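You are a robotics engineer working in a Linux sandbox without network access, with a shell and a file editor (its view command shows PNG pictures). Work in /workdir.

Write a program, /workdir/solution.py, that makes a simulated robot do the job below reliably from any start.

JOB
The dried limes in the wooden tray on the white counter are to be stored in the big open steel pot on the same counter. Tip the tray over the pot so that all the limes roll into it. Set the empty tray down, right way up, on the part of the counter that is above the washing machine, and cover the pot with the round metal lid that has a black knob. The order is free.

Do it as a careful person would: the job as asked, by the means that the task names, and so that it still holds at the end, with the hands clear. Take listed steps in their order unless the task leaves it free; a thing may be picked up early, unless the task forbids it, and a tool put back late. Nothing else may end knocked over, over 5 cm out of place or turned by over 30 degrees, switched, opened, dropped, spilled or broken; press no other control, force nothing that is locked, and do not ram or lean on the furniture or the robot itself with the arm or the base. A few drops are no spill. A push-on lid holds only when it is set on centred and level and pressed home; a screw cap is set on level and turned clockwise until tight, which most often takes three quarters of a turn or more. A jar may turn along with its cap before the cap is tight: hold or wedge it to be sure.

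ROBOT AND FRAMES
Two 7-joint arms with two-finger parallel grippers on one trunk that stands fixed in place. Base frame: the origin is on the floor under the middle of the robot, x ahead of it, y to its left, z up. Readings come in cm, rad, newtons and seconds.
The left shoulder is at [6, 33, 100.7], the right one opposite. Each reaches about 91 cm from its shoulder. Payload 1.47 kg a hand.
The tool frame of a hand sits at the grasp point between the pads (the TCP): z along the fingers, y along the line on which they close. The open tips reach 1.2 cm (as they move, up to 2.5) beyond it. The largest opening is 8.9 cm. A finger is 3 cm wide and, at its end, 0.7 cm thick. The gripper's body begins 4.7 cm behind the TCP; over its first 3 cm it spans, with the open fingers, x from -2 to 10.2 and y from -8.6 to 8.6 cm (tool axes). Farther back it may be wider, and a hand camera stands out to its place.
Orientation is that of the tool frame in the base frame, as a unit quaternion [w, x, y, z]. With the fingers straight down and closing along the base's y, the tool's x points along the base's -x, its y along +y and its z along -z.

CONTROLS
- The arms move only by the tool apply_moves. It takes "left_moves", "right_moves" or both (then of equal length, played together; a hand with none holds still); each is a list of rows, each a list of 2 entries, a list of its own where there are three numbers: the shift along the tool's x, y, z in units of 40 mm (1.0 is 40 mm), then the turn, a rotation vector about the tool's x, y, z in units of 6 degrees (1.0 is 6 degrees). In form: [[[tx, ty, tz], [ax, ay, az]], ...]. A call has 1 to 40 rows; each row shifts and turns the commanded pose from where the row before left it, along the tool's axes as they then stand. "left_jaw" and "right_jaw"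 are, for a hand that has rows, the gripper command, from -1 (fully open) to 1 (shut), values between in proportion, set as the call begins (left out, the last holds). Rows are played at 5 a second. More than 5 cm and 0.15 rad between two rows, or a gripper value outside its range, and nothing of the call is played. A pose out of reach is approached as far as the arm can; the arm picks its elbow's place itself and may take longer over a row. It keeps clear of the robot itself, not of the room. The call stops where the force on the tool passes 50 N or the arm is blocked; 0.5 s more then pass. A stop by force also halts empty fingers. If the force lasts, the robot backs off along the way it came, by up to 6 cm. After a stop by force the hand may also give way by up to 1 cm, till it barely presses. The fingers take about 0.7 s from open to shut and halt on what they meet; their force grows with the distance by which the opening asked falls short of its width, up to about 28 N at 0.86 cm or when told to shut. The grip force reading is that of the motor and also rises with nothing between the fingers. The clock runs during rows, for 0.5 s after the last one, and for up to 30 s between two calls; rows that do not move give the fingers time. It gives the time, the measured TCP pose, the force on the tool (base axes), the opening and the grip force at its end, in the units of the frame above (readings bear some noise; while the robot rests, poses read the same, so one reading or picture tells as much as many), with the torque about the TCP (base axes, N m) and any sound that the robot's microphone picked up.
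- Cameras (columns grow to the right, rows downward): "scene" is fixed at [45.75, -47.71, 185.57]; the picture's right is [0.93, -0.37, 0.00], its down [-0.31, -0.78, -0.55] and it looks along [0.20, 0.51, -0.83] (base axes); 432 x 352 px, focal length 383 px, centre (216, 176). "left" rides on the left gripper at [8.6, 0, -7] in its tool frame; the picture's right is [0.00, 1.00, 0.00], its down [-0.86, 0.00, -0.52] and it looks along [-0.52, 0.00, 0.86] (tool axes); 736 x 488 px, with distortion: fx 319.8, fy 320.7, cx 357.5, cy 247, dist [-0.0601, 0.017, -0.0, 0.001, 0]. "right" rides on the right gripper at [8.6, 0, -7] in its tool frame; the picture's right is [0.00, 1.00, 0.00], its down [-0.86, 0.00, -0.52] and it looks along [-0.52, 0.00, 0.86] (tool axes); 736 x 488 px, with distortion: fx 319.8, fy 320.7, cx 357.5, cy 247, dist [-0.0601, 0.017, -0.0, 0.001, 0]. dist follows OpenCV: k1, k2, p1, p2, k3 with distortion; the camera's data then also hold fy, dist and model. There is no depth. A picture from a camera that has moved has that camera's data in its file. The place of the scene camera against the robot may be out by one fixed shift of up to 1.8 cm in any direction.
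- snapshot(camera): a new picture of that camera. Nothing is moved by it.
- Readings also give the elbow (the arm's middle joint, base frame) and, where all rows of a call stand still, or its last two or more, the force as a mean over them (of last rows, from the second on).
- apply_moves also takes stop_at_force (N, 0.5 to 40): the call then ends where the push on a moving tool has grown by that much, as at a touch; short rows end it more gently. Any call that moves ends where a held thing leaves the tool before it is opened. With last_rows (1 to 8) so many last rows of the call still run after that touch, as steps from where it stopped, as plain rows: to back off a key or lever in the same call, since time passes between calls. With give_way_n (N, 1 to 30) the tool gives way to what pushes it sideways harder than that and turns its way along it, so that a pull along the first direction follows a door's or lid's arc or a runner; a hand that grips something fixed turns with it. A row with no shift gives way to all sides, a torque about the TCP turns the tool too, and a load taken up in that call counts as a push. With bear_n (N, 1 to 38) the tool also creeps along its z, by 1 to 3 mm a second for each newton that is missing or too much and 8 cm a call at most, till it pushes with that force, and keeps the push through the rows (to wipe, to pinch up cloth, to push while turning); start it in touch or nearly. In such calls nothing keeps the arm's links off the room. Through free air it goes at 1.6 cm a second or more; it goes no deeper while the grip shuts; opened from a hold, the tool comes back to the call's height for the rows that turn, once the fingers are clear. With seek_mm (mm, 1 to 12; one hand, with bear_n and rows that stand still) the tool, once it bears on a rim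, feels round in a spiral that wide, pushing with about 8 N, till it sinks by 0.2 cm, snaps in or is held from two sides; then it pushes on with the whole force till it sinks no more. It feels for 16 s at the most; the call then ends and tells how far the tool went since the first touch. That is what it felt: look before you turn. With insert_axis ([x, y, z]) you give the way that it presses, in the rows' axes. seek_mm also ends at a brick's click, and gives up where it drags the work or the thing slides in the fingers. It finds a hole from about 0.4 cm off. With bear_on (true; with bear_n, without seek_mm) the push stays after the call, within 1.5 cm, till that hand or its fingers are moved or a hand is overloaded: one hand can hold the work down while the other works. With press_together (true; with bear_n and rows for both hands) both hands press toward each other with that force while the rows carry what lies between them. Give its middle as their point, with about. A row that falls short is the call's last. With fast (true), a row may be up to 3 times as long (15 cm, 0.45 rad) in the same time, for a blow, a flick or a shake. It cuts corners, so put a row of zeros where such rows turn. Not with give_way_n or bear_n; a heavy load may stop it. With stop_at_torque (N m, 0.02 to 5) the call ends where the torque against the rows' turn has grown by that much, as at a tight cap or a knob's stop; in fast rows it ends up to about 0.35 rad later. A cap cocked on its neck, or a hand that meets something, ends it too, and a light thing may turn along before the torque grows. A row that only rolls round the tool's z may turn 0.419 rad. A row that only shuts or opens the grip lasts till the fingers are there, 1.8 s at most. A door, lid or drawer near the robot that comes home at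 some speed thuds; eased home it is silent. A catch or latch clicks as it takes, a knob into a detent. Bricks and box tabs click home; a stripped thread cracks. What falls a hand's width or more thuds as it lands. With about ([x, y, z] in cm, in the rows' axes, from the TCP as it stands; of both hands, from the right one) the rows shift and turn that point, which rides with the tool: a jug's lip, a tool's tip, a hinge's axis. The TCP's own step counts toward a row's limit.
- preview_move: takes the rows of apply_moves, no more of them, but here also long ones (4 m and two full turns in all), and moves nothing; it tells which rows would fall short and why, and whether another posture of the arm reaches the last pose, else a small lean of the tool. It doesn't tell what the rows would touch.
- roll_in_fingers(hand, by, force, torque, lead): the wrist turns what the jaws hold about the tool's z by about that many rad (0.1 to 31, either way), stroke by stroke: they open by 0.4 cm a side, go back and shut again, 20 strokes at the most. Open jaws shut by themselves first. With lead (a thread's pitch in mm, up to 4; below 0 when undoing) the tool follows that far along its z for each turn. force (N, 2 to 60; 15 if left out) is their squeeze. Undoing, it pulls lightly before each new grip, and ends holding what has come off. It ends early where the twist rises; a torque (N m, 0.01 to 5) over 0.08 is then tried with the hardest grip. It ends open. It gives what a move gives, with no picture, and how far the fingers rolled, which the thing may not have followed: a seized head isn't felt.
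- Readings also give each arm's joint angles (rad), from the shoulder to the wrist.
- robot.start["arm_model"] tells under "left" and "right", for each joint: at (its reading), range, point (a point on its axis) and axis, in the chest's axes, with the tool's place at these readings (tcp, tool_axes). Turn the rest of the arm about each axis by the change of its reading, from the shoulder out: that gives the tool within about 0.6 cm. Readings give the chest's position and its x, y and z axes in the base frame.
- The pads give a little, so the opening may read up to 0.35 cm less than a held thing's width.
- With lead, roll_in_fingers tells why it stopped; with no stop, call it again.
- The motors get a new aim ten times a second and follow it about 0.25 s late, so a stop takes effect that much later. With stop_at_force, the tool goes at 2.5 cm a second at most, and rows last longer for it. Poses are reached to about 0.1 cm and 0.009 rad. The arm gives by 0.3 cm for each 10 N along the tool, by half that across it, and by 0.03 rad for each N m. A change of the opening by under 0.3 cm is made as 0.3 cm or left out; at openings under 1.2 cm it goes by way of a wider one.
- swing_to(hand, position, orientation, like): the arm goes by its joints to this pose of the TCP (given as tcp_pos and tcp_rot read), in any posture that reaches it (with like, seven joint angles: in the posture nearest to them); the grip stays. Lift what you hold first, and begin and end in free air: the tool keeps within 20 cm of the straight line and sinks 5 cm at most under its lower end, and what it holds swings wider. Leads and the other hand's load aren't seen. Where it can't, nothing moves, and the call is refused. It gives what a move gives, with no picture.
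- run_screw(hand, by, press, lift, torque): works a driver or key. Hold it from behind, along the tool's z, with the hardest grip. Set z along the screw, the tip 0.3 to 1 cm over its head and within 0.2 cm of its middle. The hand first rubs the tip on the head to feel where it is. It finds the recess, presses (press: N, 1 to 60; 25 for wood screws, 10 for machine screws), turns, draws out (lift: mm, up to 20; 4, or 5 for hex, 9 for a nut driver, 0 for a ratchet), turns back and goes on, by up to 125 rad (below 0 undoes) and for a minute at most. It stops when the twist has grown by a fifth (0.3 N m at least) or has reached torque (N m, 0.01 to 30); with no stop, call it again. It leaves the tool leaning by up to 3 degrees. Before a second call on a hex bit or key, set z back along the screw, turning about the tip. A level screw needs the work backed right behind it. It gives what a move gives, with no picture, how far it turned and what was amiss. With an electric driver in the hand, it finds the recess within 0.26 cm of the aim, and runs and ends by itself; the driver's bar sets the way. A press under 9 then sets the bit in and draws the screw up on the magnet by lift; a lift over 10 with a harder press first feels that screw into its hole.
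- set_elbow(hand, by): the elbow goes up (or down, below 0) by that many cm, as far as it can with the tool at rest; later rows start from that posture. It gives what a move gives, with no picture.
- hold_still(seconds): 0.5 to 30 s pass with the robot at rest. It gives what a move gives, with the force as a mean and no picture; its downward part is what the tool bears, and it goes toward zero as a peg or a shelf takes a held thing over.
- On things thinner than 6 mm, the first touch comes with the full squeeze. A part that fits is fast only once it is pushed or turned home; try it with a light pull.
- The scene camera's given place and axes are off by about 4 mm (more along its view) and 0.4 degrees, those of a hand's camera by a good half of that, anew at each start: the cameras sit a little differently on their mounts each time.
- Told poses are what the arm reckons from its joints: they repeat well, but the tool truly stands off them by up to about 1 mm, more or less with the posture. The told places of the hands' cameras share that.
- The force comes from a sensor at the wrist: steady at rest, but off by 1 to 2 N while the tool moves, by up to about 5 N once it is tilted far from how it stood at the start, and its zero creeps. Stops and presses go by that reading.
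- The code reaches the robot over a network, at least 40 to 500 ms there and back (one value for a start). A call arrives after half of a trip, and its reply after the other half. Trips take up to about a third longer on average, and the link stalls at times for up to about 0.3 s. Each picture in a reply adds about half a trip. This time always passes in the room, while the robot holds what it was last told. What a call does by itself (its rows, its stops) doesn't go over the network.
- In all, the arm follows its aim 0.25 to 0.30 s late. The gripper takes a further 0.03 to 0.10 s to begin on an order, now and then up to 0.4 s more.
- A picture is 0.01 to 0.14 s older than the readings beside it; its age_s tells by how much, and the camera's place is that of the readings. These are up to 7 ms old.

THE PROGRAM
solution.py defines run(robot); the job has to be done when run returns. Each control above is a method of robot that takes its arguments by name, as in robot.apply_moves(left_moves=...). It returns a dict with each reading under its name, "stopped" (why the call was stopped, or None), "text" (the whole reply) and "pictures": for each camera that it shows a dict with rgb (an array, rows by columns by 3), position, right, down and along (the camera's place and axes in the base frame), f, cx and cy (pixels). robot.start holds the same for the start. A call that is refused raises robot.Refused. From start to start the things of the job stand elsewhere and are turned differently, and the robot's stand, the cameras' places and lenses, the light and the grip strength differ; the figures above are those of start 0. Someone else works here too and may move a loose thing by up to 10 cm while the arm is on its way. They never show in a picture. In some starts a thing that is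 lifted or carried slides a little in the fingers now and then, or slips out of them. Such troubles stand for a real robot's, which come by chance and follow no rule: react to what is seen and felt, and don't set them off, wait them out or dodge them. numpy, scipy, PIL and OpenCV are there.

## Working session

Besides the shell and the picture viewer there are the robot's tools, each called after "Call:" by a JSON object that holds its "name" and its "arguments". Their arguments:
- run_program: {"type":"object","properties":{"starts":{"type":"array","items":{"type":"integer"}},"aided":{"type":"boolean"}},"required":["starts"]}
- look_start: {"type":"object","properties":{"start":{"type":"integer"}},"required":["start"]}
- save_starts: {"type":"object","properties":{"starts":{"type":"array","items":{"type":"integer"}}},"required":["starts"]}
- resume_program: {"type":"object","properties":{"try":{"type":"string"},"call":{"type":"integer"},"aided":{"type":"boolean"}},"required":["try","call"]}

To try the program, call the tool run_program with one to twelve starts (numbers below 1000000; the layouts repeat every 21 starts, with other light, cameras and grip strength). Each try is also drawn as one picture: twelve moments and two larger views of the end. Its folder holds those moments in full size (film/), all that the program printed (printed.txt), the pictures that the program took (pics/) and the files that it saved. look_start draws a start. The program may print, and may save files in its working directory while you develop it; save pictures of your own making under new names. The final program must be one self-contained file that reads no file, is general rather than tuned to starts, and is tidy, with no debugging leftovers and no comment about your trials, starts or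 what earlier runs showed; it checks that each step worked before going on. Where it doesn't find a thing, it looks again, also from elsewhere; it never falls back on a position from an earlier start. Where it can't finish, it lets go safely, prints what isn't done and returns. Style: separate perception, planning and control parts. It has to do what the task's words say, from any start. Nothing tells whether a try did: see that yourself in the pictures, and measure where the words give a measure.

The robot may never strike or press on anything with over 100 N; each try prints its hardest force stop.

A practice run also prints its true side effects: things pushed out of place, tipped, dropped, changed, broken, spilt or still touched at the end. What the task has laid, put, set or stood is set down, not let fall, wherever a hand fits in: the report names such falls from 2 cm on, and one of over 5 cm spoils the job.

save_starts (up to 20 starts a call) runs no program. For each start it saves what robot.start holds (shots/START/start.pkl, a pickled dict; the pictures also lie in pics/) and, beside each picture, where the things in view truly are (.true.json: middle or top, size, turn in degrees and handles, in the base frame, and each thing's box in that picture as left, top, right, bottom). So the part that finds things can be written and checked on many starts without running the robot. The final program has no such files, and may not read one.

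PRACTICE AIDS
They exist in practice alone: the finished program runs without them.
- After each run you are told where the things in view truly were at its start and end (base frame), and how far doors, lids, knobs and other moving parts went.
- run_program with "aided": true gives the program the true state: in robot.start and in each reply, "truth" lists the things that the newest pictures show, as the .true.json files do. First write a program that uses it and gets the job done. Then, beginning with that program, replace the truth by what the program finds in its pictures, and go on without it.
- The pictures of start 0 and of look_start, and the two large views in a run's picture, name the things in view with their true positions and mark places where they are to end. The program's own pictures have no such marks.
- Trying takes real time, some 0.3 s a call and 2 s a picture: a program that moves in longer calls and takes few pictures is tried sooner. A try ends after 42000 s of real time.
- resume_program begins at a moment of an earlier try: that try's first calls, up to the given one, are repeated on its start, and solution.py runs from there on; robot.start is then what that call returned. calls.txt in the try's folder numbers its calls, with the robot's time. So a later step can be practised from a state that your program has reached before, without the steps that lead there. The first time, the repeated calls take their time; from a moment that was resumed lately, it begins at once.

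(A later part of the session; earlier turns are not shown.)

View /workdir/runs/032_start20/film.png

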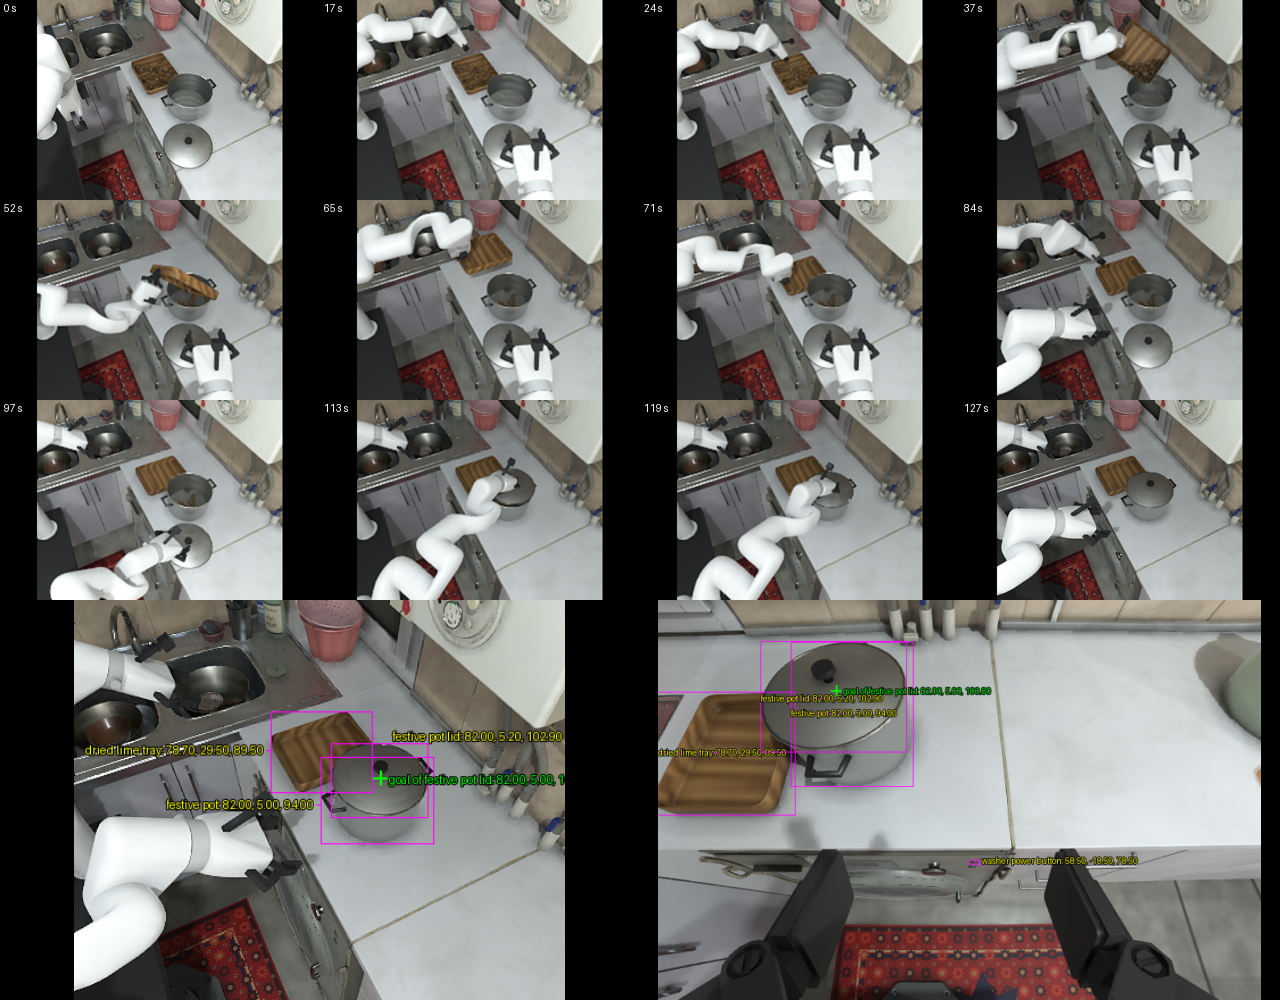

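```bash
cd /workdir; grep -h lime_evidence runs/032_*/log.txt | awk '{printf "%.2f ",$2}'; echo; grep -c Setback runs/032_*/log.txt | tr '\n' ' '; echo; for d in runs/032_*; do echo $d $(grep -h "held_tray" $d/log.txt | sed 's/.*held_tray//' | cut -c1-45 | tr '\n' '|'); done; cat runs/032_start24/log.txt | cut -c1-170 | head -90
```

```text
0.11 0.17 0.15 0.11 0.12 0.11 0.14 0.11 0.13 0.19 0.17 0.10 
runs/032_start15/log.txt:0 runs/032_start17/log.txt:0 runs/032_start18/log.txt:0 runs/032_start19/log.txt:0 runs/032_start20/log.txt:0 runs/032_start21/log.txt:0 runs/032_start22/log.txt:0 runs/032_start23/log.txt:0 runs/032_start24/log.txt:0 runs/032_start25/log.txt:0 runs/032_start26/log.txt:0 runs/032_start27/log.txt:0 
runs/032_start15 [-0.41, 13.24, 3.73] yaw -0.0 tilt 155.2 | z| [-0.39, 13.24, 3.75] yaw -0.0 tilt 154.7 | z|
runs/032_start17 [-0.58, 13.2, 3.35] yaw -0.1 tilt 155.7 | z1| [-0.48, 13.2, 3.42] yaw -0.1 tilt 154.4 | z1|
runs/032_start18 [-0.21, 13.23, 3.26] yaw -0.1 tilt 154.5 | z| [-0.25, 13.23, 3.2] yaw -0.1 tilt 155.1 | z1|
runs/032_start19 [-0.21, 13.19, 3.16] yaw 0.1 tilt 155.5 | z1| [-0.19, 13.19, 3.45] yaw 0.1 tilt 155.2 | z1|
runs/032_start20 [-0.33, 13.24, 3.86] yaw 0.1 tilt 155.2 | z1| [-0.31, 13.24, 4.98] yaw 0.1 tilt 154.5 | z1|
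runs/032_start21 [-0.22, 13.21, 3.31] yaw 0.1 tilt 155.1 | z1| [-0.23, 13.21, 3.19] yaw 0.1 tilt 155.2 | z1|
runs/032_start22 [-0.2, 13.19, 3.71] yaw 0.2 tilt 154.9 | z10| [-0.19, 13.19, 3.71] yaw 0.2 tilt 154.6 | z1|
runs/032_start23 [-0.24, 13.26, 3.04] yaw 0.1 tilt 154.8 | z1| [-0.34, 13.26, 2.94] yaw 0.1 tilt 155.1 | z1|
runs/032_start24 [-0.24, 13.21, 3.85] yaw 0.1 tilt 155.5 | z1| [-0.17, 13.21, 4.61] yaw 0.1 tilt 154.6 | z1|
runs/032_start25 [-0.21, 13.16, 3.04] yaw -0.1 tilt 155.5 | z| [-0.24, 13.16, 3.05] yaw -0.1 tilt 155.0 | z|
runs/032_start26 [-0.08, 13.14, 3.53] yaw -0.0 tilt 154.7 | z| [-0.11, 13.14, 3.37] yaw -0.0 tilt 154.6 | z|
runs/032_start27 [-0.16, 13.23, 3.21] yaw -0.2 tilt 155.5 | z| [-0.05, 13.23, 3.31] yaw -0.2 tilt 154.9 | z|
1 swing r 0 t 4.2 [48.81, -13.98, 120.89] f [-3.4, -1.4, 3.7] q -0.1 -0.7 0.5 2.3 -0.1 0.5 0.5 w 8.88  
2 swing l 0 t 8.1 [45.77, 32.99, 121.0] f [-2.4, -3.2, 2.1] q -0.0 -0.9 0.0 2.5 0.0 0.6 0.0 w 8.88  
3 snap left
4 snap right
     find_washer Washer(front=np.float64(52.0), middle=np.float64(0.8000000000002672)) 
     find_lid [65.32, -22.29, 87.5] yaw 0.0 tilt 0.0 | z87.62 [-0.08, -0.09, 0.12, 0.0] s0.94 v0.94
     find_pot [76.99, 0.08, 100.5] yaw 0.0 tilt 0.0 | z100.29 [-0.01, 0.28, -0.21, 0.0] s0.94 v1.00
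     fit_flat_tray [71.41, 28.15, 87.5] yaw -0.2 tilt 0.0 | z87.43 [0.01, -0.05, -0.07, -0.2] s0.99 v1.00
     find_strays [] 
     find_strays [] 
5 apply r 13 right_jaw=-1.00 t 13.4 [59.55, -33.7, 123.12] f [-3.3, -4.0, 4.9] q 1.6 -1.3 -1.2 1.9 0.1 0.8 -1.2 w 8.88  
6 apply l 14 left_jaw=0.50 t 17.9 [71.08, 41.38, 99.76] f [-0.5, -2.1, 0.1] q -0.0 0.3 -0.2 1.7 0.2 0.7 -0.3 w 2.21  
7 snap left
     fit_flat_tray [71.49, 28.08, 87.5] yaw -0.1 tilt 0.0 | z87.18 [0.08, -0.07, -0.32, 0.13] s1.00 v0.57
8 apply l 2 t 20.1 [70.95, 41.29, 95.52] f [-1.0, -1.7, 0.4] q -0.0 0.4 -0.1 1.8 0.2 0.6 -0.3 w 2.21  
9 apply l 11 stop_at_force=5.00 t 23.2 [70.94, 41.29, 90.82] f [-0.7, -1.8, 0.8] q -0.0 0.4 -0.1 1.8 0.2 0.5 -0.3 w 2.21  
10 apply l 5 left_jaw=1.00 t 25.4 [70.94, 41.29, 90.87] f [-0.76, -1.75, 1.06] q -0.0 0.4 -0.1 1.8 0.2 0.5 -0.3 w 0.29  
11 apply l 4 t 27.3 [70.99, 41.28, 92.34] f [-0.8, -2.3, -3.2] q -0.0 0.4 -0.1 1.8 0.2 0.5 -0.3 w 0.31  
12 apply l 12 t 30.7 [71.08, 41.47, 106.8] f [-0.4, -1.9, -3.5] q -0.0 0.3 -0.2 1.5 0.1 0.9 -0.2 w 0.31  
13 snap right
     find_pot [77.25, 0.11, 100.5] yaw 3.0 tilt 0.0 | z100.23 [0.25, 0.71, -0.27, 0.0] s1.00 v1.00
     held_tray [-0.24, 13.21, 3.85] yaw 0.1 tilt 155.5 | z102.86 [-0.65, -0.29, 0.32, 0.48, -0.17] s0.82 v1.00
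14 apply l 33 t 39.0 [72.86, 24.14, 118.71] f [-2.1, -2.5, -3.3] q 0.6 0.5 -0.3 1.2 -0.9 1.3 0.9 w 0.31  
15 snap right
     find_pot [77.17, 0.01, 100.5] yaw 3.0 tilt 0.0 | z100.41 [0.17, -0.19, -0.09, 0.0] s0.97 v1.00
16 apply l 40 t 48.7 [70.62, 9.5, 121.51] f [-5.1, -3.4, -0.1] q 1.0 0.3 -0.5 1.7 -2.0 1.1 1.4 w 0.31  
17 apply l 26 t 54.9 [60.5, 3.34, 117.02] f [-6.2, -2.3, 2.3] q 1.1 0.5 -0.5 2.1 -2.5 1.8 1.7 w 0.31  
18 apply l 3 t 56.4 [60.52, 3.35, 117.03] f [-6.18, -2.15, 2.19] q 1.1 0.5 -0.5 2.1 -2.5 1.8 1.7 w 0.31  
19 apply l 32 t 63.9 [68.52, 32.42, 108.72] f [-0.9, -1.6, -2.6] q 0.3 0.3 -0.2 1.5 -0.3 1.1 0.9 w 0.31  
     tray_place [72.5, 24.3, 87.5] yaw 90.0 tilt 0.0 
20 apply l 12 t 67.3 [59.17, 24.05, 108.35] f [-0.3, -0.1, -3.9] q 0.5 0.3 -0.3 1.4 -0.3 1.6 1.9 w 0.31  
21 snap right
     find_pot [77.21, 0.07, 100.5] yaw 3.0 tilt 0.0 | z100.31 [0.21, 0.67, -0.19, 0.0] s1.00 v1.00
     held_tray [-0.17, 13.21, 4.61] yaw 0.1 tilt 154.6 | z104.23 [1.3, 0.89, 0.08, 0.75, -0.7] s0.91 v1.00
     tray_place [72.5, 24.3, 87.5] yaw 90.0 tilt 0.0 
22 apply l 1 t 69.2 [59.36, 24.11, 109.18] f [-0.3, -0.2, -2.9] q 0.6 0.4 -0.3 1.3 -0.3 1.7 1.9 w 0.31  
23 apply l 10 t 72.3 [59.23, 24.15, 94.49] f [-0.1, -0.7, -2.8] q 0.6 0.4 -0.3 1.7 -0.3 1.3 2.0 w 0.31  
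24 apply l 11 stop_at_force=6.00 t 75.3 [59.37, 24.12, 91.17] f [0.0, -0.6, -1.5] q 0.6 0.4 -0.3 1.7 -0.3 1.2 2.0 w 0.29 stopped in row 11 (left hand): the force on the t
25 apply l 3 left_jaw=0.50 t 77.2 [59.38, 24.13, 91.08] f [-0.39, -0.34, -0.07] q 0.6 0.4 -0.3 1.7 -0.3 1.2 2.0 w 2.21  
26 apply l 3 t 78.7 [59.42, 24.1, 97.15] f [-0.4, -0.3, -0.1] q 0.6 0.4 -0.3 1.6 -0.3 1.3 2.0 w 2.21  
27 apply l 5 t 80.8 [59.38, 24.11, 110.42] f [-0.4, -0.3, -0.3] q 0.6 0.4 -0.3 1.2 -0.3 1.7 1.8 w 2.21  
28 apply l 17 left_jaw=-1.00 t 85.2 [59.72, 24.27, 108.87] f [-1.4, -2.5, 1.3] q 0.6 -0.2 -0.4 2.2 -0.4 0.6 0.4 w 8.88  
29 snap left
     fit_flat_tray [73.3, 23.5, 87.5] yaw 90.2 tilt 0.0 | z87.24 [0.8, -0.8, -0.26, 0.25] s0.97 v0.99
     lime_evidence 0.12621213 
     find_strays [] 
30 apply r 13 right_jaw=-1.00 t 89.4 [48.84, -14.1, 121.01] f [-3.4, -1.0, 3.7] q -0.1 -0.7 0.5 2.3 -0.1 0.6 0.5 w 8.88  
31 apply l 1 t 90.5 [59.71, 24.32, 110.43] f [-1.4, -1.9, 1.0] q 0.6 -0.2 -0.4 2.1 -0.3 0.6 0.4 w 8.88  
32 apply l 7 left_jaw=-1.00 t 93.0 [45.82, 32.98, 121.03] f [-2.9, -2.8, 1.3] q 0.5 -0.9 -0.3 2.5 -0.6 0.7 0.4 w 8.88  
33 swing l 0 t 94.9 [45.83, 33.0, 120.97] f [-2.5, -3.0, 1.5] q -0.0 -0.9 0.0 2.5 0.0 0.6 -0.0 w 8.88  
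34 snap left
35 snap right
     find_lid [65.33, -22.29, 87.5] yaw 0.0 tilt 0.0 | z87.61 [-0.07, -0.09, 0.11, 0.0] s0.95 v0.95
     find_pot [77.03, 0.06, 100.5] yaw 0.0 tilt 0.0 | z100.30 [0.03, 0.26, -0.2, 0.0] s0.94 v1.00
     fit_flat_tray [73.18, 23.56, 87.5] yaw 90.0 tilt 0.0 | z87.47 [-0.02, 0.16, -0.03, 0.03] s0.97 v1.00
     find_strays [] 
     find_strays [] 
36 apply r 8 right_jaw=-1.00 t 99.0 [68.01, -4.13, 117.06] f [-2.7, -2.1, 3.3] q -0.1 0.2 0.6 1.8 -0.2 0.3 0.2 w 8.88  
37 snap right
     find_pot [76.82, -0.05, 100.5] yaw 0.0 tilt 0.0 | z100.47 [0.22, -0.65, -0.03, 0.0] s1.00 v0.97
     pot_holds_limes True 
     find_strays [] 
38 apply r 8 right_jaw=-1.00 t 102.5 [48.64, -14.07, 120.89] f [-3.8, -1.5, 3.7] q -0.1 -0.7 0.5 2.3 -0.1 0.5 0.5 w 8.88  
39 swing r 0 t 104.5 [59.24, -23.36, 100.78] f [-3.3, -1.8, 3.8] q 0.2 -0.1 0.0 2.6 -0.1 -0.3 0.1 w 8.88  
40 snap right
     find_lid [65.53, -22.16, 87.5] yaw 0.0 tilt 0.0 | z87.29 [-0.27, 0.04, -0.21, 0.0] s0.91 v0.78
41 apply r 3 right_jaw=-0.47 t 106.7 [65.09, -22.33, 96.16] f [-3.4, -1.7, 3.7] q 0.2 0.2 0.0 2.4 0.1 -0.4 -0.1 w 6.48  
42 apply r 7 stop_at_force=5.00 t 109.1 [65.03, -22.31, 93.11] f [-3.3, -1.7, 3.8] q 0.2 0.3 0.0 2.4 0.1 -0.5 -0.0 w 6.48  
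43 apply r 5 right_jaw=1.00 t 111.4 [65.08, -22.31, 93.14] f [-3.58, -1.7, 3.86] q 0.2 0.3 0.0 2.4 0.1 -0.5 -0.0 w 3.72  
44 apply r 4 t 113.2 [65.04, -22.31, 94.58] f [-3.5, -1.7, 0.8] q 0.2 0.2 0.0 2.4 0.1 -0.4 -0.0 w 3.72  
45 apply r 12 t 116.6 [64.79, -22.8, 109.11] f [-3.5, -2.0, 0.7] q 0.1 -0.1 0.1 2.3 0.0 0.0 -0.0 w 3.72  
46 snap left
     find_pot [77.76, -0.33, 100.5] yaw 0.0 tilt 0.0 | z100.22 [0.36, -0.13, -0.28, 0.0] s0.94 v1.00
47 apply r 16 t 122.2 [76.66, -0.34, 109.3] f [-3.2, -2.0, 0.6] q 0.3 0.5 0.1 1.5 -0.2 0.2 0.1 w 3.72  
48 snap right
     held_lid [-0.46, 0.1, 5.97] yaw 0.2 tilt 126.1 | z103.34 [0.01, -0.17, -0.32, -1.13] s0.88 v0.61
49 apply r 1 t 124.2 [76.49, -0.01, 108.62] f [-3.0, -2.1, 0.9] q 0.3 0.5 0.1 1.5 -0.2 0.2 0.1 w 3.72  
50 apply r 14 stop_at_force=8.00 t 127.8 [76.46, -0.01, 106.15] f [-3.5, -1.9, 3.6] q 0.4 0.5 0.1 1.5 -0.2 0.1 0.2 w 3.72 stopped in row 13 (right hand): the force on the
51 apply r 3 right_jaw=-0.47 t 130.3 [76.38, 0.15, 106.12] f [-3.09, -2.05, 3.61] q 0.4 0.5 0.1 1.5 -0.2 0.1 0.2 w 6.55  
52 apply r 2 t 131.6 [76.39, 0.2, 110.16] f [-3.1, -2.0, 3.8] q 0.3 0.5 0.1 1.5 -0.2 0.2 0.1 w 6.55  
53 apply r 11 right_jaw=-1.00 t 135.0 [48.76, -14.15, 120.87] f [-3.4, -1.5, 3.8] q 0.6 -0.6 0.0 2.3 -0.7 0.7 1.0 w 8.83  
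54 swing r 0 t 136.9 [48.78, -13.99, 120.96] f [-3.7, -1.5, 3.7] q -0.1 -0.7 0.5 2.3 -0.1 0.5 0.5 w 8.83  
55 snap left
56 snap right
     find_lid [77.26, 0.14, 100.5] yaw 0.0 tilt 0.0 | z100.11 [0.26, 0.74, -0.39, 0.0] s0.95 v1.00
     pot_stands_at True 
     pot_stands_at True 
     fit_flat_tray [73.2, 23.54, 87.5] yaw 90.1 tilt 0.0 | z87.44 [-0.0, 0.14, -0.06, 0.07] s0.97 v1.00
     find_strays [] 
     find_strays [] 
```

Call:
{"name": "run_program", "arguments": {"starts": [28,29,30,31,32,33,34,35,36,37,38,39]}}

```text
start 28: the program ran to its end; ended at 120 s after 55 calls; force stops 0; side effects: none; picture: runs/033_start28/film.png
truly, at the start (base frame, cm): dried lime tray middle [76.0, 33.0, 89.5], turned 0.0 degrees; festive pot middle [82.0, 5.0, 94.0], turned 0.0 degrees; dried lime middle [83.0, 41.8, 89.0], turned 179.0 degrees; dried lime middle [74.0, 41.3, 88.8], turned 74.0 degrees; dried lime middle [68.6, 43.0, 89.1], turned -167.0 degrees; dried lime middle [78.8, 36.8, 89.1], turned 144.0 degrees; dried lime middle [74.6, 36.4, 88.8], turned -17.0 degrees; dried lime middle [69.3, 38.9, 88.8], turned 133.0 degrees; dried lime middle [83.0, 32.5, 89.3], turned 171.0 degrees; dried lime middle [78.8, 33.3, 89.1], turned -108.0 degrees; dried lime middle [74.0, 33.1, 89.3], turned -174.0 degrees; dried lime middle [68.7, 32.1, 88.9], turned 157.0 degrees; dried lime middle [82.7, 28.2, 89.3], turned -6.0 degrees; dried lime middle [77.1, 28.4, 88.9], turned -91.0 degrees; dried lime middle [74.6, 28.4, 88.8], turned -140.0 degrees; dried lime middle [69.2, 29.2, 88.9], turned -179.0 degrees
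truly, at the end (base frame, cm): dried lime tray middle [78.7, 28.7, 89.5], turned 90.0 degrees; festive pot middle [82.0, 5.0, 94.0], turned 0.0 degrees; counter above the washer top [84.0, 13.0, 87.5], turned 0.0 degrees; festive pot lid middle [82.1, 5.0, 102.9], turned 103.0 degrees; washer power button middle [58.5, -18.5, 78.5], slid to -0.0 (shut 0.0, open 0.3)
truly, parts that move: washer power button slides from 0 (shut) to 3 (open) mm: -0 at the start, -0 to -0 on the way, -0 at the end
Done.

start 29: the program ran to its end; ended at 129 s after 55 calls; force stops 0; side effects: none; picture: runs/033_start29/film.png
truly, at the start (base frame, cm): dried lime tray middle [76.0, 33.0, 89.5], turned 0.0 degrees; festive pot middle [82.0, 5.0, 94.0], turned 0.0 degrees; dried lime middle [83.0, 41.8, 89.0], turned 179.0 degrees; dried lime middle [74.0, 41.3, 88.8], turned 74.0 degrees; dried lime middle [68.6, 43.0, 89.1], turned -167.0 degrees; dried lime middle [78.8, 36.8, 89.1], turned 144.0 degrees; dried lime middle [74.6, 36.4, 88.8], turned -17.0 degrees; dried lime middle [69.3, 38.9, 88.8], turned 133.0 degrees; dried lime middle [83.0, 32.5, 89.3], turned 171.0 degrees; dried lime middle [78.8, 33.3, 89.1], turned -108.0 degrees; dried lime middle [74.0, 33.1, 89.3], turned -174.0 degrees; dried lime middle [68.7, 32.1, 88.9], turned 157.0 degrees; dried lime middle [82.7, 28.2, 89.3], turned -6.0 degrees; dried lime middle [77.1, 28.4, 88.9], turned -91.0 degrees; dried lime middle [74.6, 28.4, 88.8], turned -140.0 degrees; dried lime middle [69.2, 29.2, 88.9], turned -179.0 degrees
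truly, at the end (base frame, cm): dried lime tray middle [77.7, 28.3, 89.5], turned 90.0 degrees; festive pot middle [82.0, 5.0, 94.0], turned 0.0 degrees; counter above the washer top [84.0, 13.0, 87.5], turned 0.0 degrees; festive pot lid middle [81.8, 4.9, 102.9], turned -78.0 degrees; washer power button middle [58.5, -18.5, 78.5], slid to -0.0 (shut 0.0, open 0.3)
truly, parts that move: washer power button slides from 0 (shut) to 3 (open) mm: -0 at the start, -0 to -0 on the way, -0 at the end
Done.

start 30: the program ran to its end; ended at 115 s after 56 calls; force stops 0; side effects: none; picture: runs/033_start30/film.png
truly, at the start (base frame, cm): dried lime tray middle [71.0, 38.0, 89.5], turned 0.0 degrees; festive pot middle [77.0, 10.0, 94.0], turned 0.0 degrees; dried lime middle [78.0, 46.8, 89.0], turned 179.0 degrees; dried lime middle [69.0, 46.3, 88.8], turned 74.0 degrees; dried lime middle [63.6, 48.0, 89.1], turned -167.0 degrees; dried lime middle [73.8, 41.8, 89.1], turned 144.0 degrees; dried lime middle [69.6, 41.4, 88.8], turned -17.0 degrees; dried lime middle [64.3, 43.9, 88.8], turned 133.0 degrees; dried lime middle [78.0, 37.5, 89.3], turned 171.0 degrees; dried lime middle [73.8, 38.3, 89.1], turned -108.0 degrees; dried lime middle [69.0, 38.1, 89.3], turned -174.0 degrees; dried lime middle [63.7, 37.1, 88.9], turned 157.0 degrees; dried lime middle [77.7, 33.2, 89.3], turned -6.0 degrees; dried lime middle [72.1, 33.4, 88.9], turned -91.0 degrees; dried lime middle [69.6, 33.4, 88.8], turned -140.0 degrees; dried lime middle [64.2, 34.2, 88.9], turned -179.0 degrees
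truly, at the end (base frame, cm): dried lime tray middle [73.7, 34.6, 89.5], turned 90.0 degrees; festive pot middle [77.0, 10.1, 94.0], turned 0.0 degrees; festive pot lid middle [77.1, 10.1, 102.9], turned -174.0 degrees; washer power button middle [53.5, -13.5, 78.5], slid to -0.0 (shut 0.0, open 0.3); boiler reset button middle [81.2, -0.4, 146.4], slid to -0.0 (shut 0.0, open 0.3)
truly, parts that move: washer power button slides from 0 (shut) to 3 (open) mm: -0 at the start, -0 to -0 on the way, -0 at the end; boiler reset button slides from 0 (shut) to 3 (open) mm: -0 at the start, -0 to -0 on the way, -0 at the end
Done.

start 31: the program ran to its end; ended at 194 s after 82 calls; force stops 0; side effects: none; picture: runs/033_start31/film.png
truly, at the start (base frame, cm): dried lime tray middle [71.0, 33.0, 89.5], turned 0.0 degrees; festive pot middle [77.0, 5.0, 94.0], turned 0.0 degrees; dried lime middle [78.0, 41.8, 89.0], turned 179.0 degrees; dried lime middle [69.0, 41.3, 88.8], turned 74.0 degrees; dried lime middle [63.6, 43.0, 89.1], turned -167.0 degrees; dried lime middle [73.8, 36.8, 89.1], turned 144.0 degrees; dried lime middle [69.6, 36.4, 88.8], turned -17.0 degrees; dried lime middle [64.3, 38.9, 88.8], turned 133.0 degrees; dried lime middle [78.0, 32.5, 89.3], turned 171.0 degrees; dried lime middle [73.8, 33.3, 89.1], turned -108.0 degrees; dried lime middle [69.0, 33.1, 89.3], turned -174.0 degrees; dried lime middle [63.7, 32.1, 88.9], turned 157.0 degrees; dried lime middle [77.7, 28.2, 89.3], turned -6.0 degrees; dried lime middle [72.1, 28.4, 88.9], turned -91.0 degrees; dried lime middle [69.6, 28.4, 88.8], turned -140.0 degrees; dried lime middle [64.2, 29.2, 88.9], turned -179.0 degrees
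truly, at the end (base frame, cm): dried lime tray middle [72.8, 29.4, 89.5], turned 90.0 degrees; festive pot middle [77.0, 5.0, 94.0], turned 0.0 degrees; festive pot lid middle [76.9, 4.9, 102.9], turned -71.0 degrees; boiler reset button middle [81.2, -5.4, 146.4], slid to -0.0 (shut 0.0, open 0.3); washer power button middle [53.5, -18.5, 78.5], slid to -0.0 (shut 0.0, open 0.3); boiler radiator heat knob middle [80.2, -6.1, 150.6], turned to 90.0 degrees (shut 0.0, open 180.0); boiler tap heat knob middle [80.2, -1.5, 150.6], turned to 90.0 degrees (shut 0.0, open 180.0)
truly, parts that move: boiler reset button slides from 0 (shut) to 3 (open) mm: -0 at the start, -0 to -0 on the way, -0 at the end; washer power button slides from 0 (shut) to 3 (open) mm: -0 at the start, -0 to -0 on the way, -0 at the end; boiler radiator heat knob turns from 0 (shut) to 180 (open) degrees: 90 at the start, 90 to 90 on the way, 90 at the end; boiler tap heat knob turns from 0 (shut) to 180 (open) degrees: 90 at the start, 90 to 90 on the way, 90 at the end
Setback: the tray is no longer where it was seen
Done.

start 32: the program ran to its end; ended at 178 s after 93 calls; force stops 0; side effects: none; picture: runs/033_start32/film.png
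truly, at the start (base frame, cm): dried lime tray middle [71.0, 28.0, 89.5], turned 0.0 degrees; festive pot middle [77.0, 0.0, 94.0], turned 0.0 degrees; dried lime middle [78.0, 36.8, 89.0], turned 179.0 degrees; dried lime middle [69.0, 36.3, 88.8], turned 74.0 degrees; dried lime middle [63.6, 38.0, 89.1], turned -167.0 degrees; dried lime middle [73.8, 31.8, 89.1], turned 144.0 degrees; dried lime middle [69.6, 31.4, 88.8], turned -17.0 degrees; dried lime middle [64.3, 33.9, 88.8], turned 133.0 degrees; dried lime middle [78.0, 27.5, 89.3], turned 171.0 degrees; dried lime middle [73.8, 28.3, 89.1], turned -108.0 degrees; dried lime middle [69.0, 28.1, 89.3], turned -174.0 degrees; dried lime middle [63.7, 27.1, 88.9], turned 157.0 degrees; dried lime middle [77.7, 23.2, 89.3], turned -6.0 degrees; dried lime middle [72.1, 23.4, 88.9], turned -91.0 degrees; dried lime middle [69.6, 23.4, 88.8], turned -140.0 degrees; dried lime middle [64.2, 24.2, 88.9], turned -179.0 degrees
truly, at the end (base frame, cm): dried lime tray middle [81.4, 25.6, 89.5], turned 90.0 degrees; festive pot middle [77.0, 0.0, 94.0], turned 0.0 degrees; festive pot lid middle [76.7, 0.2, 102.9], turned 118.0 degrees; boiler reset button middle [81.2, -10.4, 146.4], slid to -0.0 (shut 0.0, open 0.3); boiler radiator heat knob middle [80.2, -11.1, 150.6], turned to 90.0 degrees (shut 0.0, open 180.0); washer power button middle [53.5, -23.5, 78.5], slid to -0.0 (shut 0.0, open 0.3)
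truly, parts that move: boiler reset button slides from 0 (shut) to 3 (open) mm: -0 at the start, -0 to -0 on the way, -0 at the end; boiler radiator heat knob turns from 0 (shut) to 180 (open) degrees: 90 at the start, 90 to 90 on the way, 90 at the end; washer power button slides from 0 (shut) to 3 (open) mm: -0 at the start, -0 to -0 on the way, -0 at the end
Setback: the tray does not lie in the hand as it should
Setback: the tray is no longer where it was seen
Setback: what the right hand held has slipped out
Done.

start 33: the program ran to its end; ended at 126 s after 54 calls; force stops 0; side effects: none; picture: runs/033_start33/film.png
truly, at the start (base frame, cm): dried lime tray middle [71.0, 33.0, 89.5], turned 0.0 degrees; festive pot middle [77.0, 5.0, 94.0], turned 0.0 degrees; dried lime middle [78.0, 41.8, 89.0], turned 179.0 degrees; dried lime middle [69.0, 41.3, 88.8], turned 74.0 degrees; dried lime middle [63.6, 43.0, 89.1], turned -167.0 degrees; dried lime middle [73.8, 36.8, 89.1], turned 144.0 degrees; dried lime middle [69.6, 36.4, 88.8], turned -17.0 degrees; dried lime middle [64.3, 38.9, 88.8], turned 133.0 degrees; dried lime middle [78.0, 32.5, 89.3], turned 171.0 degrees; dried lime middle [73.8, 33.3, 89.1], turned -108.0 degrees; dried lime middle [69.0, 33.1, 89.3], turned -174.0 degrees; dried lime middle [63.7, 32.1, 88.9], turned 157.0 degrees; dried lime middle [77.7, 28.2, 89.3], turned -6.0 degrees; dried lime middle [72.1, 28.4, 88.9], turned -91.0 degrees; dried lime middle [69.6, 28.4, 88.8], turned -140.0 degrees; dried lime middle [64.2, 29.2, 88.9], turned -179.0 degrees
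truly, at the end (base frame, cm): dried lime tray middle [73.6, 27.7, 89.5], turned 91.0 degrees; festive pot middle [77.0, 5.0, 94.0], turned 0.0 degrees; counter above the washer top [79.0, 13.0, 87.5], turned 0.0 degrees; festive pot lid middle [77.1, 4.9, 102.9], turned -159.0 degrees; washer power button middle [53.5, -18.5, 78.5], slid to -0.0 (shut 0.0, open 0.3); washer programme dial middle [52.1, -10.2, 76.1], turned to 0.0 degrees (shut 0.0, open 240.0)
truly, parts that move: washer power button slides from 0 (shut) to 3 (open) mm: -0 at the start, -0 to -0 on the way, -0 at the end; washer programme dial turns from 0 (shut) to 240 (open) degrees: 0 at the start, 0 to 0 on the way, 0 at the end
Done.

start 34: the program ran to its end; ended at 139 s after 69 calls; force stops 0; side effects: none; picture: runs/033_start34/film.png
truly, at the start (base frame, cm): dried lime tray middle [71.0, 33.0, 89.5], turned 0.0 degrees; festive pot middle [77.0, 5.0, 94.0], turned 0.0 degrees; dried lime middle [78.0, 41.8, 89.0], turned 179.0 degrees; dried lime middle [69.0, 41.3, 88.8], turned 74.0 degrees; dried lime middle [63.6, 43.0, 89.1], turned -167.0 degrees; dried lime middle [73.8, 36.8, 89.1], turned 144.0 degrees; dried lime middle [69.6, 36.4, 88.8], turned -17.0 degrees; dried lime middle [64.3, 38.9, 88.8], turned 133.0 degrees; dried lime middle [78.0, 32.5, 89.3], turned 171.0 degrees; dried lime middle [73.8, 33.3, 89.1], turned -108.0 degrees; dried lime middle [69.0, 33.1, 89.3], turned -174.0 degrees; dried lime middle [63.7, 32.1, 88.9], turned 157.0 degrees; dried lime middle [77.7, 28.2, 89.3], turned -6.0 degrees; dried lime middle [72.1, 28.4, 88.9], turned -91.0 degrees; dried lime middle [69.6, 28.4, 88.8], turned -140.0 degrees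; dried lime middle [64.2, 29.2, 88.9], turned -179.0 degrees
truly, at the end (base frame, cm): dried lime tray middle [73.8, 29.4, 89.5], turned 90.0 degrees; festive pot middle [77.0, 5.0, 94.0], turned 0.0 degrees; festive pot lid middle [76.9, 5.1, 102.9], turned -173.0 degrees; boiler reset button middle [81.2, -5.4, 146.4], slid to -0.0 (shut 0.0, open 0.3); washer power button middle [53.5, -18.5, 78.5], slid to -0.0 (shut 0.0, open 0.3); boiler radiator heat knob middle [80.2, -6.1, 150.6], turned to 90.0 degrees (shut 0.0, open 180.0); boiler tap heat knob middle [80.2, -1.5, 150.6], turned to 90.0 degrees (shut 0.0, open 180.0)
truly, parts that move: boiler reset button slides from 0 (shut) to 3 (open) mm: -0 at the start, -0 to -0 on the way, -0 at the end; washer power button slides from 0 (shut) to 3 (open) mm: -0 at the start, -0 to -0 on the way, -0 at the end; boiler radiator heat knob turns from 0 (shut) to 180 (open) degrees: 90 at the start, 90 to 90 on the way, 90 at the end; boiler tap heat knob turns from 0 (shut) to 180 (open) degrees: 90 at the start, 90 to 90 on the way, 90 at the end
Setback: what the left hand held has slipped out
Done.

start 35: the program ran to its end; ended at 120 s after 54 calls; force stops 0; side effects: none; picture: runs/033_start35/film.png
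truly, at the start (base frame, cm): dried lime tray middle [71.0, 28.0, 89.5], turned 0.0 degrees; festive pot middle [77.0, 0.0, 94.0], turned 0.0 degrees; dried lime middle [78.0, 36.8, 89.0], turned 179.0 degrees; dried lime middle [69.0, 36.3, 88.8], turned 74.0 degrees; dried lime middle [63.6, 38.0, 89.1], turned -167.0 degrees; dried lime middle [73.8, 31.8, 89.1], turned 144.0 degrees; dried lime middle [69.6, 31.4, 88.8], turned -17.0 degrees; dried lime middle [64.3, 33.9, 88.8], turned 133.0 degrees; dried lime middle [78.0, 27.5, 89.3], turned 171.0 degrees; dried lime middle [73.8, 28.3, 89.1], turned -108.0 degrees; dried lime middle [69.0, 28.1, 89.3], turned -174.0 degrees; dried lime middle [63.7, 27.1, 88.9], turned 157.0 degrees; dried lime middle [77.7, 23.2, 89.3], turned -6.0 degrees; dried lime middle [72.1, 23.4, 88.9], turned -91.0 degrees; dried lime middle [69.6, 23.4, 88.8], turned -140.0 degrees; dried lime middle [64.2, 24.2, 88.9], turned -179.0 degrees
truly, at the end (base frame, cm): dried lime tray middle [73.7, 23.9, 89.5], turned 91.0 degrees; festive pot middle [77.0, 0.0, 94.0], turned 0.0 degrees; festive pot lid middle [77.0, 0.1, 102.9], turned 14.0 degrees; washer power button middle [53.5, -23.5, 78.5], slid to -0.0 (shut 0.0, open 0.3); washer programme dial middle [52.1, -15.2, 76.1], turned to 0.0 degrees (shut 0.0, open 240.0)
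truly, parts that move: washer power button slides from 0 (shut) to 3 (open) mm: -0 at the start, -0 to -0 on the way, -0 at the end; washer programme dial turns from 0 (shut) to 240 (open) degrees: 0 at the start, 0 to 0 on the way, 0 at the end
Done.

start 36: the program ran to its end; ended at 123 s after 61 calls; force stops 0; side effects: none; picture: runs/033_start36/film.png
truly, at the start (base frame, cm): dried lime tray middle [71.0, 33.0, 89.5], turned 0.0 degrees; festive pot middle [77.0, 5.0, 94.0], turned 0.0 degrees; dried lime middle [78.0, 41.8, 89.0], turned 179.0 degrees; dried lime middle [69.0, 41.3, 88.8], turned 74.0 degrees; dried lime middle [63.6, 43.0, 89.1], turned -167.0 degrees; dried lime middle [73.8, 36.8, 89.1], turned 144.0 degrees; dried lime middle [69.6, 36.4, 88.8], turned -17.0 degrees; dried lime middle [64.3, 38.9, 88.8], turned 133.0 degrees; dried lime middle [78.0, 32.5, 89.3], turned 171.0 degrees; dried lime middle [73.8, 33.3, 89.1], turned -108.0 degrees; dried lime middle [69.0, 33.1, 89.3], turned -174.0 degrees; dried lime middle [63.7, 32.1, 88.9], turned 157.0 degrees; dried lime middle [77.7, 28.2, 89.3], turned -6.0 degrees; dried lime middle [72.1, 28.4, 88.9], turned -91.0 degrees; dried lime middle [69.6, 28.4, 88.8], turned -140.0 degrees; dried lime middle [64.2, 29.2, 88.9], turned -179.0 degrees
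truly, at the end (base frame, cm): dried lime tray middle [80.6, 30.0, 89.5], turned 90.0 degrees; festive pot middle [77.0, 5.0, 94.0], turned 0.0 degrees; festive pot lid middle [76.9, 4.8, 102.9], turned -171.0 degrees; boiler reset button middle [81.2, -5.4, 146.4], slid to -0.0 (shut 0.0, open 0.3); washer power button middle [53.5, -18.5, 78.5], slid to -0.0 (shut 0.0, open 0.3); boiler radiator heat knob middle [80.2, -6.1, 150.6], turned to 90.0 degrees (shut 0.0, open 180.0)
truly, parts that move: boiler reset button slides from 0 (shut) to 3 (open) mm: -0 at the start, -0 to -0 on the way, -0 at the end; washer power button slides from 0 (shut) to 3 (open) mm: -0 at the start, -0 to -0 on the way, -0 at the end; boiler radiator heat knob turns from 0 (shut) to 180 (open) degrees: 90 at the start, 90 to 90 on the way, 90 at the end
Setback: the tray is no longer where it was seen
Done.

start 37: the program ran to its end; ended at 118 s after 56 calls; force stops 0; side effects: none; picture: runs/033_start37/film.png
truly, at the start (base frame, cm): dried lime tray middle [71.0, 38.0, 89.5], turned 0.0 degrees; festive pot middle [77.0, 10.0, 94.0], turned 0.0 degrees; dried lime middle [78.0, 46.8, 89.0], turned 179.0 degrees; dried lime middle [69.0, 46.3, 88.8], turned 74.0 degrees; dried lime middle [63.6, 48.0, 89.1], turned -167.0 degrees; dried lime middle [73.8, 41.8, 89.1], turned 144.0 degrees; dried lime middle [69.6, 41.4, 88.8], turned -17.0 degrees; dried lime middle [64.3, 43.9, 88.8], turned 133.0 degrees; dried lime middle [78.0, 37.5, 89.3], turned 171.0 degrees; dried lime middle [73.8, 38.3, 89.1], turned -108.0 degrees; dried lime middle [69.0, 38.1, 89.3], turned -174.0 degrees; dried lime middle [63.7, 37.1, 88.9], turned 157.0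 degrees; dried lime middle [77.7, 33.2, 89.3], turned -6.0 degrees; dried lime middle [72.1, 33.4, 88.9], turned -91.0 degrees; dried lime middle [69.6, 33.4, 88.8], turned -140.0 degrees; dried lime middle [64.2, 34.2, 88.9], turned -179.0 degrees
truly, at the end (base frame, cm): dried lime tray middle [72.7, 35.0, 89.5], turned 90.0 degrees; festive pot middle [77.0, 10.0, 94.0], turned 0.0 degrees; counter above the washer top [79.0, 18.0, 87.5], turned 0.0 degrees; festive pot lid middle [77.0, 10.3, 102.9], turned -156.0 degrees; washer power button middle [53.5, -13.5, 78.5], slid to -0.0 (shut 0.0, open 0.3)
truly, parts that move: washer power button slides from 0 (shut) to 3 (open) mm: -0 at the start, -0 to -0 on the way, -0 at the end
Done.

start 38: the program ran to its end; ended at 123 s after 55 calls; force stops 0; side effects: none; picture: runs/033_start38/film.png
truly, at the start (base frame, cm): dried lime tray middle [76.0, 33.0, 89.5], turned 0.0 degrees; festive pot middle [82.0, 5.0, 94.0], turned 0.0 degrees; dried lime middle [83.0, 41.8, 89.0], turned 179.0 degrees; dried lime middle [74.0, 41.3, 88.8], turned 74.0 degrees; dried lime middle [68.6, 43.0, 89.1], turned -167.0 degrees; dried lime middle [78.8, 36.8, 89.1], turned 144.0 degrees; dried lime middle [74.6, 36.4, 88.8], turned -17.0 degrees; dried lime middle [69.3, 38.9, 88.8], turned 133.0 degrees; dried lime middle [83.0, 32.5, 89.3], turned 171.0 degrees; dried lime middle [78.8, 33.3, 89.1], turned -108.0 degrees; dried lime middle [74.0, 33.1, 89.3], turned -174.0 degrees; dried lime middle [68.7, 32.1, 88.9], turned 157.0 degrees; dried lime middle [82.7, 28.2, 89.3], turned -6.0 degrees; dried lime middle [77.1, 28.4, 88.9], turned -91.0 degrees; dried lime middle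 [74.6, 28.4, 88.8], turned -140.0 degrees; dried lime middle [69.2, 29.2, 88.9], turned -179.0 degrees
truly, at the end (base frame, cm): dried lime tray middle [77.6, 28.8, 89.5], turned 90.0 degrees; festive pot middle [82.0, 5.0, 94.0], turned 0.0 degrees; festive pot lid middle [82.0, 5.1, 102.9], turned -164.0 degrees; washer power button middle [58.5, -18.5, 78.5], slid to -0.0 (shut 0.0, open 0.3)
truly, parts that move: washer power button slides from 0 (shut) to 3 (open) mm: -0 at the start, -0 to -0 on the way, -0 at the end
Done.

start 39: the program ran to its end; ended at 122 s after 55 calls; force stops 0; side effects: none; picture: runs/033_start39/film.png
truly, at the start (base frame, cm): dried lime tray middle [71.0, 33.0, 89.5], turned 0.0 degrees; festive pot middle [77.0, 5.0, 94.0], turned 0.0 degrees; dried lime middle [78.0, 41.8, 89.0], turned 179.0 degrees; dried lime middle [69.0, 41.3, 88.8], turned 74.0 degrees; dried lime middle [63.6, 43.0, 89.1], turned -167.0 degrees; dried lime middle [73.8, 36.8, 89.1], turned 144.0 degrees; dried lime middle [69.6, 36.4, 88.8], turned -17.0 degrees; dried lime middle [64.3, 38.9, 88.8], turned 133.0 degrees; dried lime middle [78.0, 32.5, 89.3], turned 171.0 degrees; dried lime middle [73.8, 33.3, 89.1], turned -108.0 degrees; dried lime middle [69.0, 33.1, 89.3], turned -174.0 degrees; dried lime middle [63.7, 32.1, 88.9], turned 157.0 degrees; dried lime middle [77.7, 28.2, 89.3], turned -6.0 degrees; dried lime middle [72.1, 28.4, 88.9], turned -91.0 degrees; dried lime middle [69.6, 28.4, 88.8], turned -140.0 degrees; dried lime middle [64.2, 29.2, 88.9], turned -179.0 degrees
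truly, at the end (base frame, cm): dried lime tray middle [73.7, 29.8, 89.5], turned 90.0 degrees; festive pot middle [77.0, 5.0, 94.0], turned 0.0 degrees; festive pot lid middle [77.2, 5.0, 102.9], turned -169.0 degrees; boiler reset button middle [81.2, -5.4, 146.4], slid to -0.0 (shut 0.0, open 0.3); washer power button middle [53.5, -18.5, 78.5], slid to -0.0 (shut 0.0, open 0.3)
truly, parts that move: boiler reset button slides from 0 (shut) to 3 (open) mm: -0 at the start, -0 to -0 on the way, -0 at the end; washer power button slides from 0 (shut) to 3 (open) mm: -0 at the start, -0 to -0 on the way, -0 at the end
Done.
```

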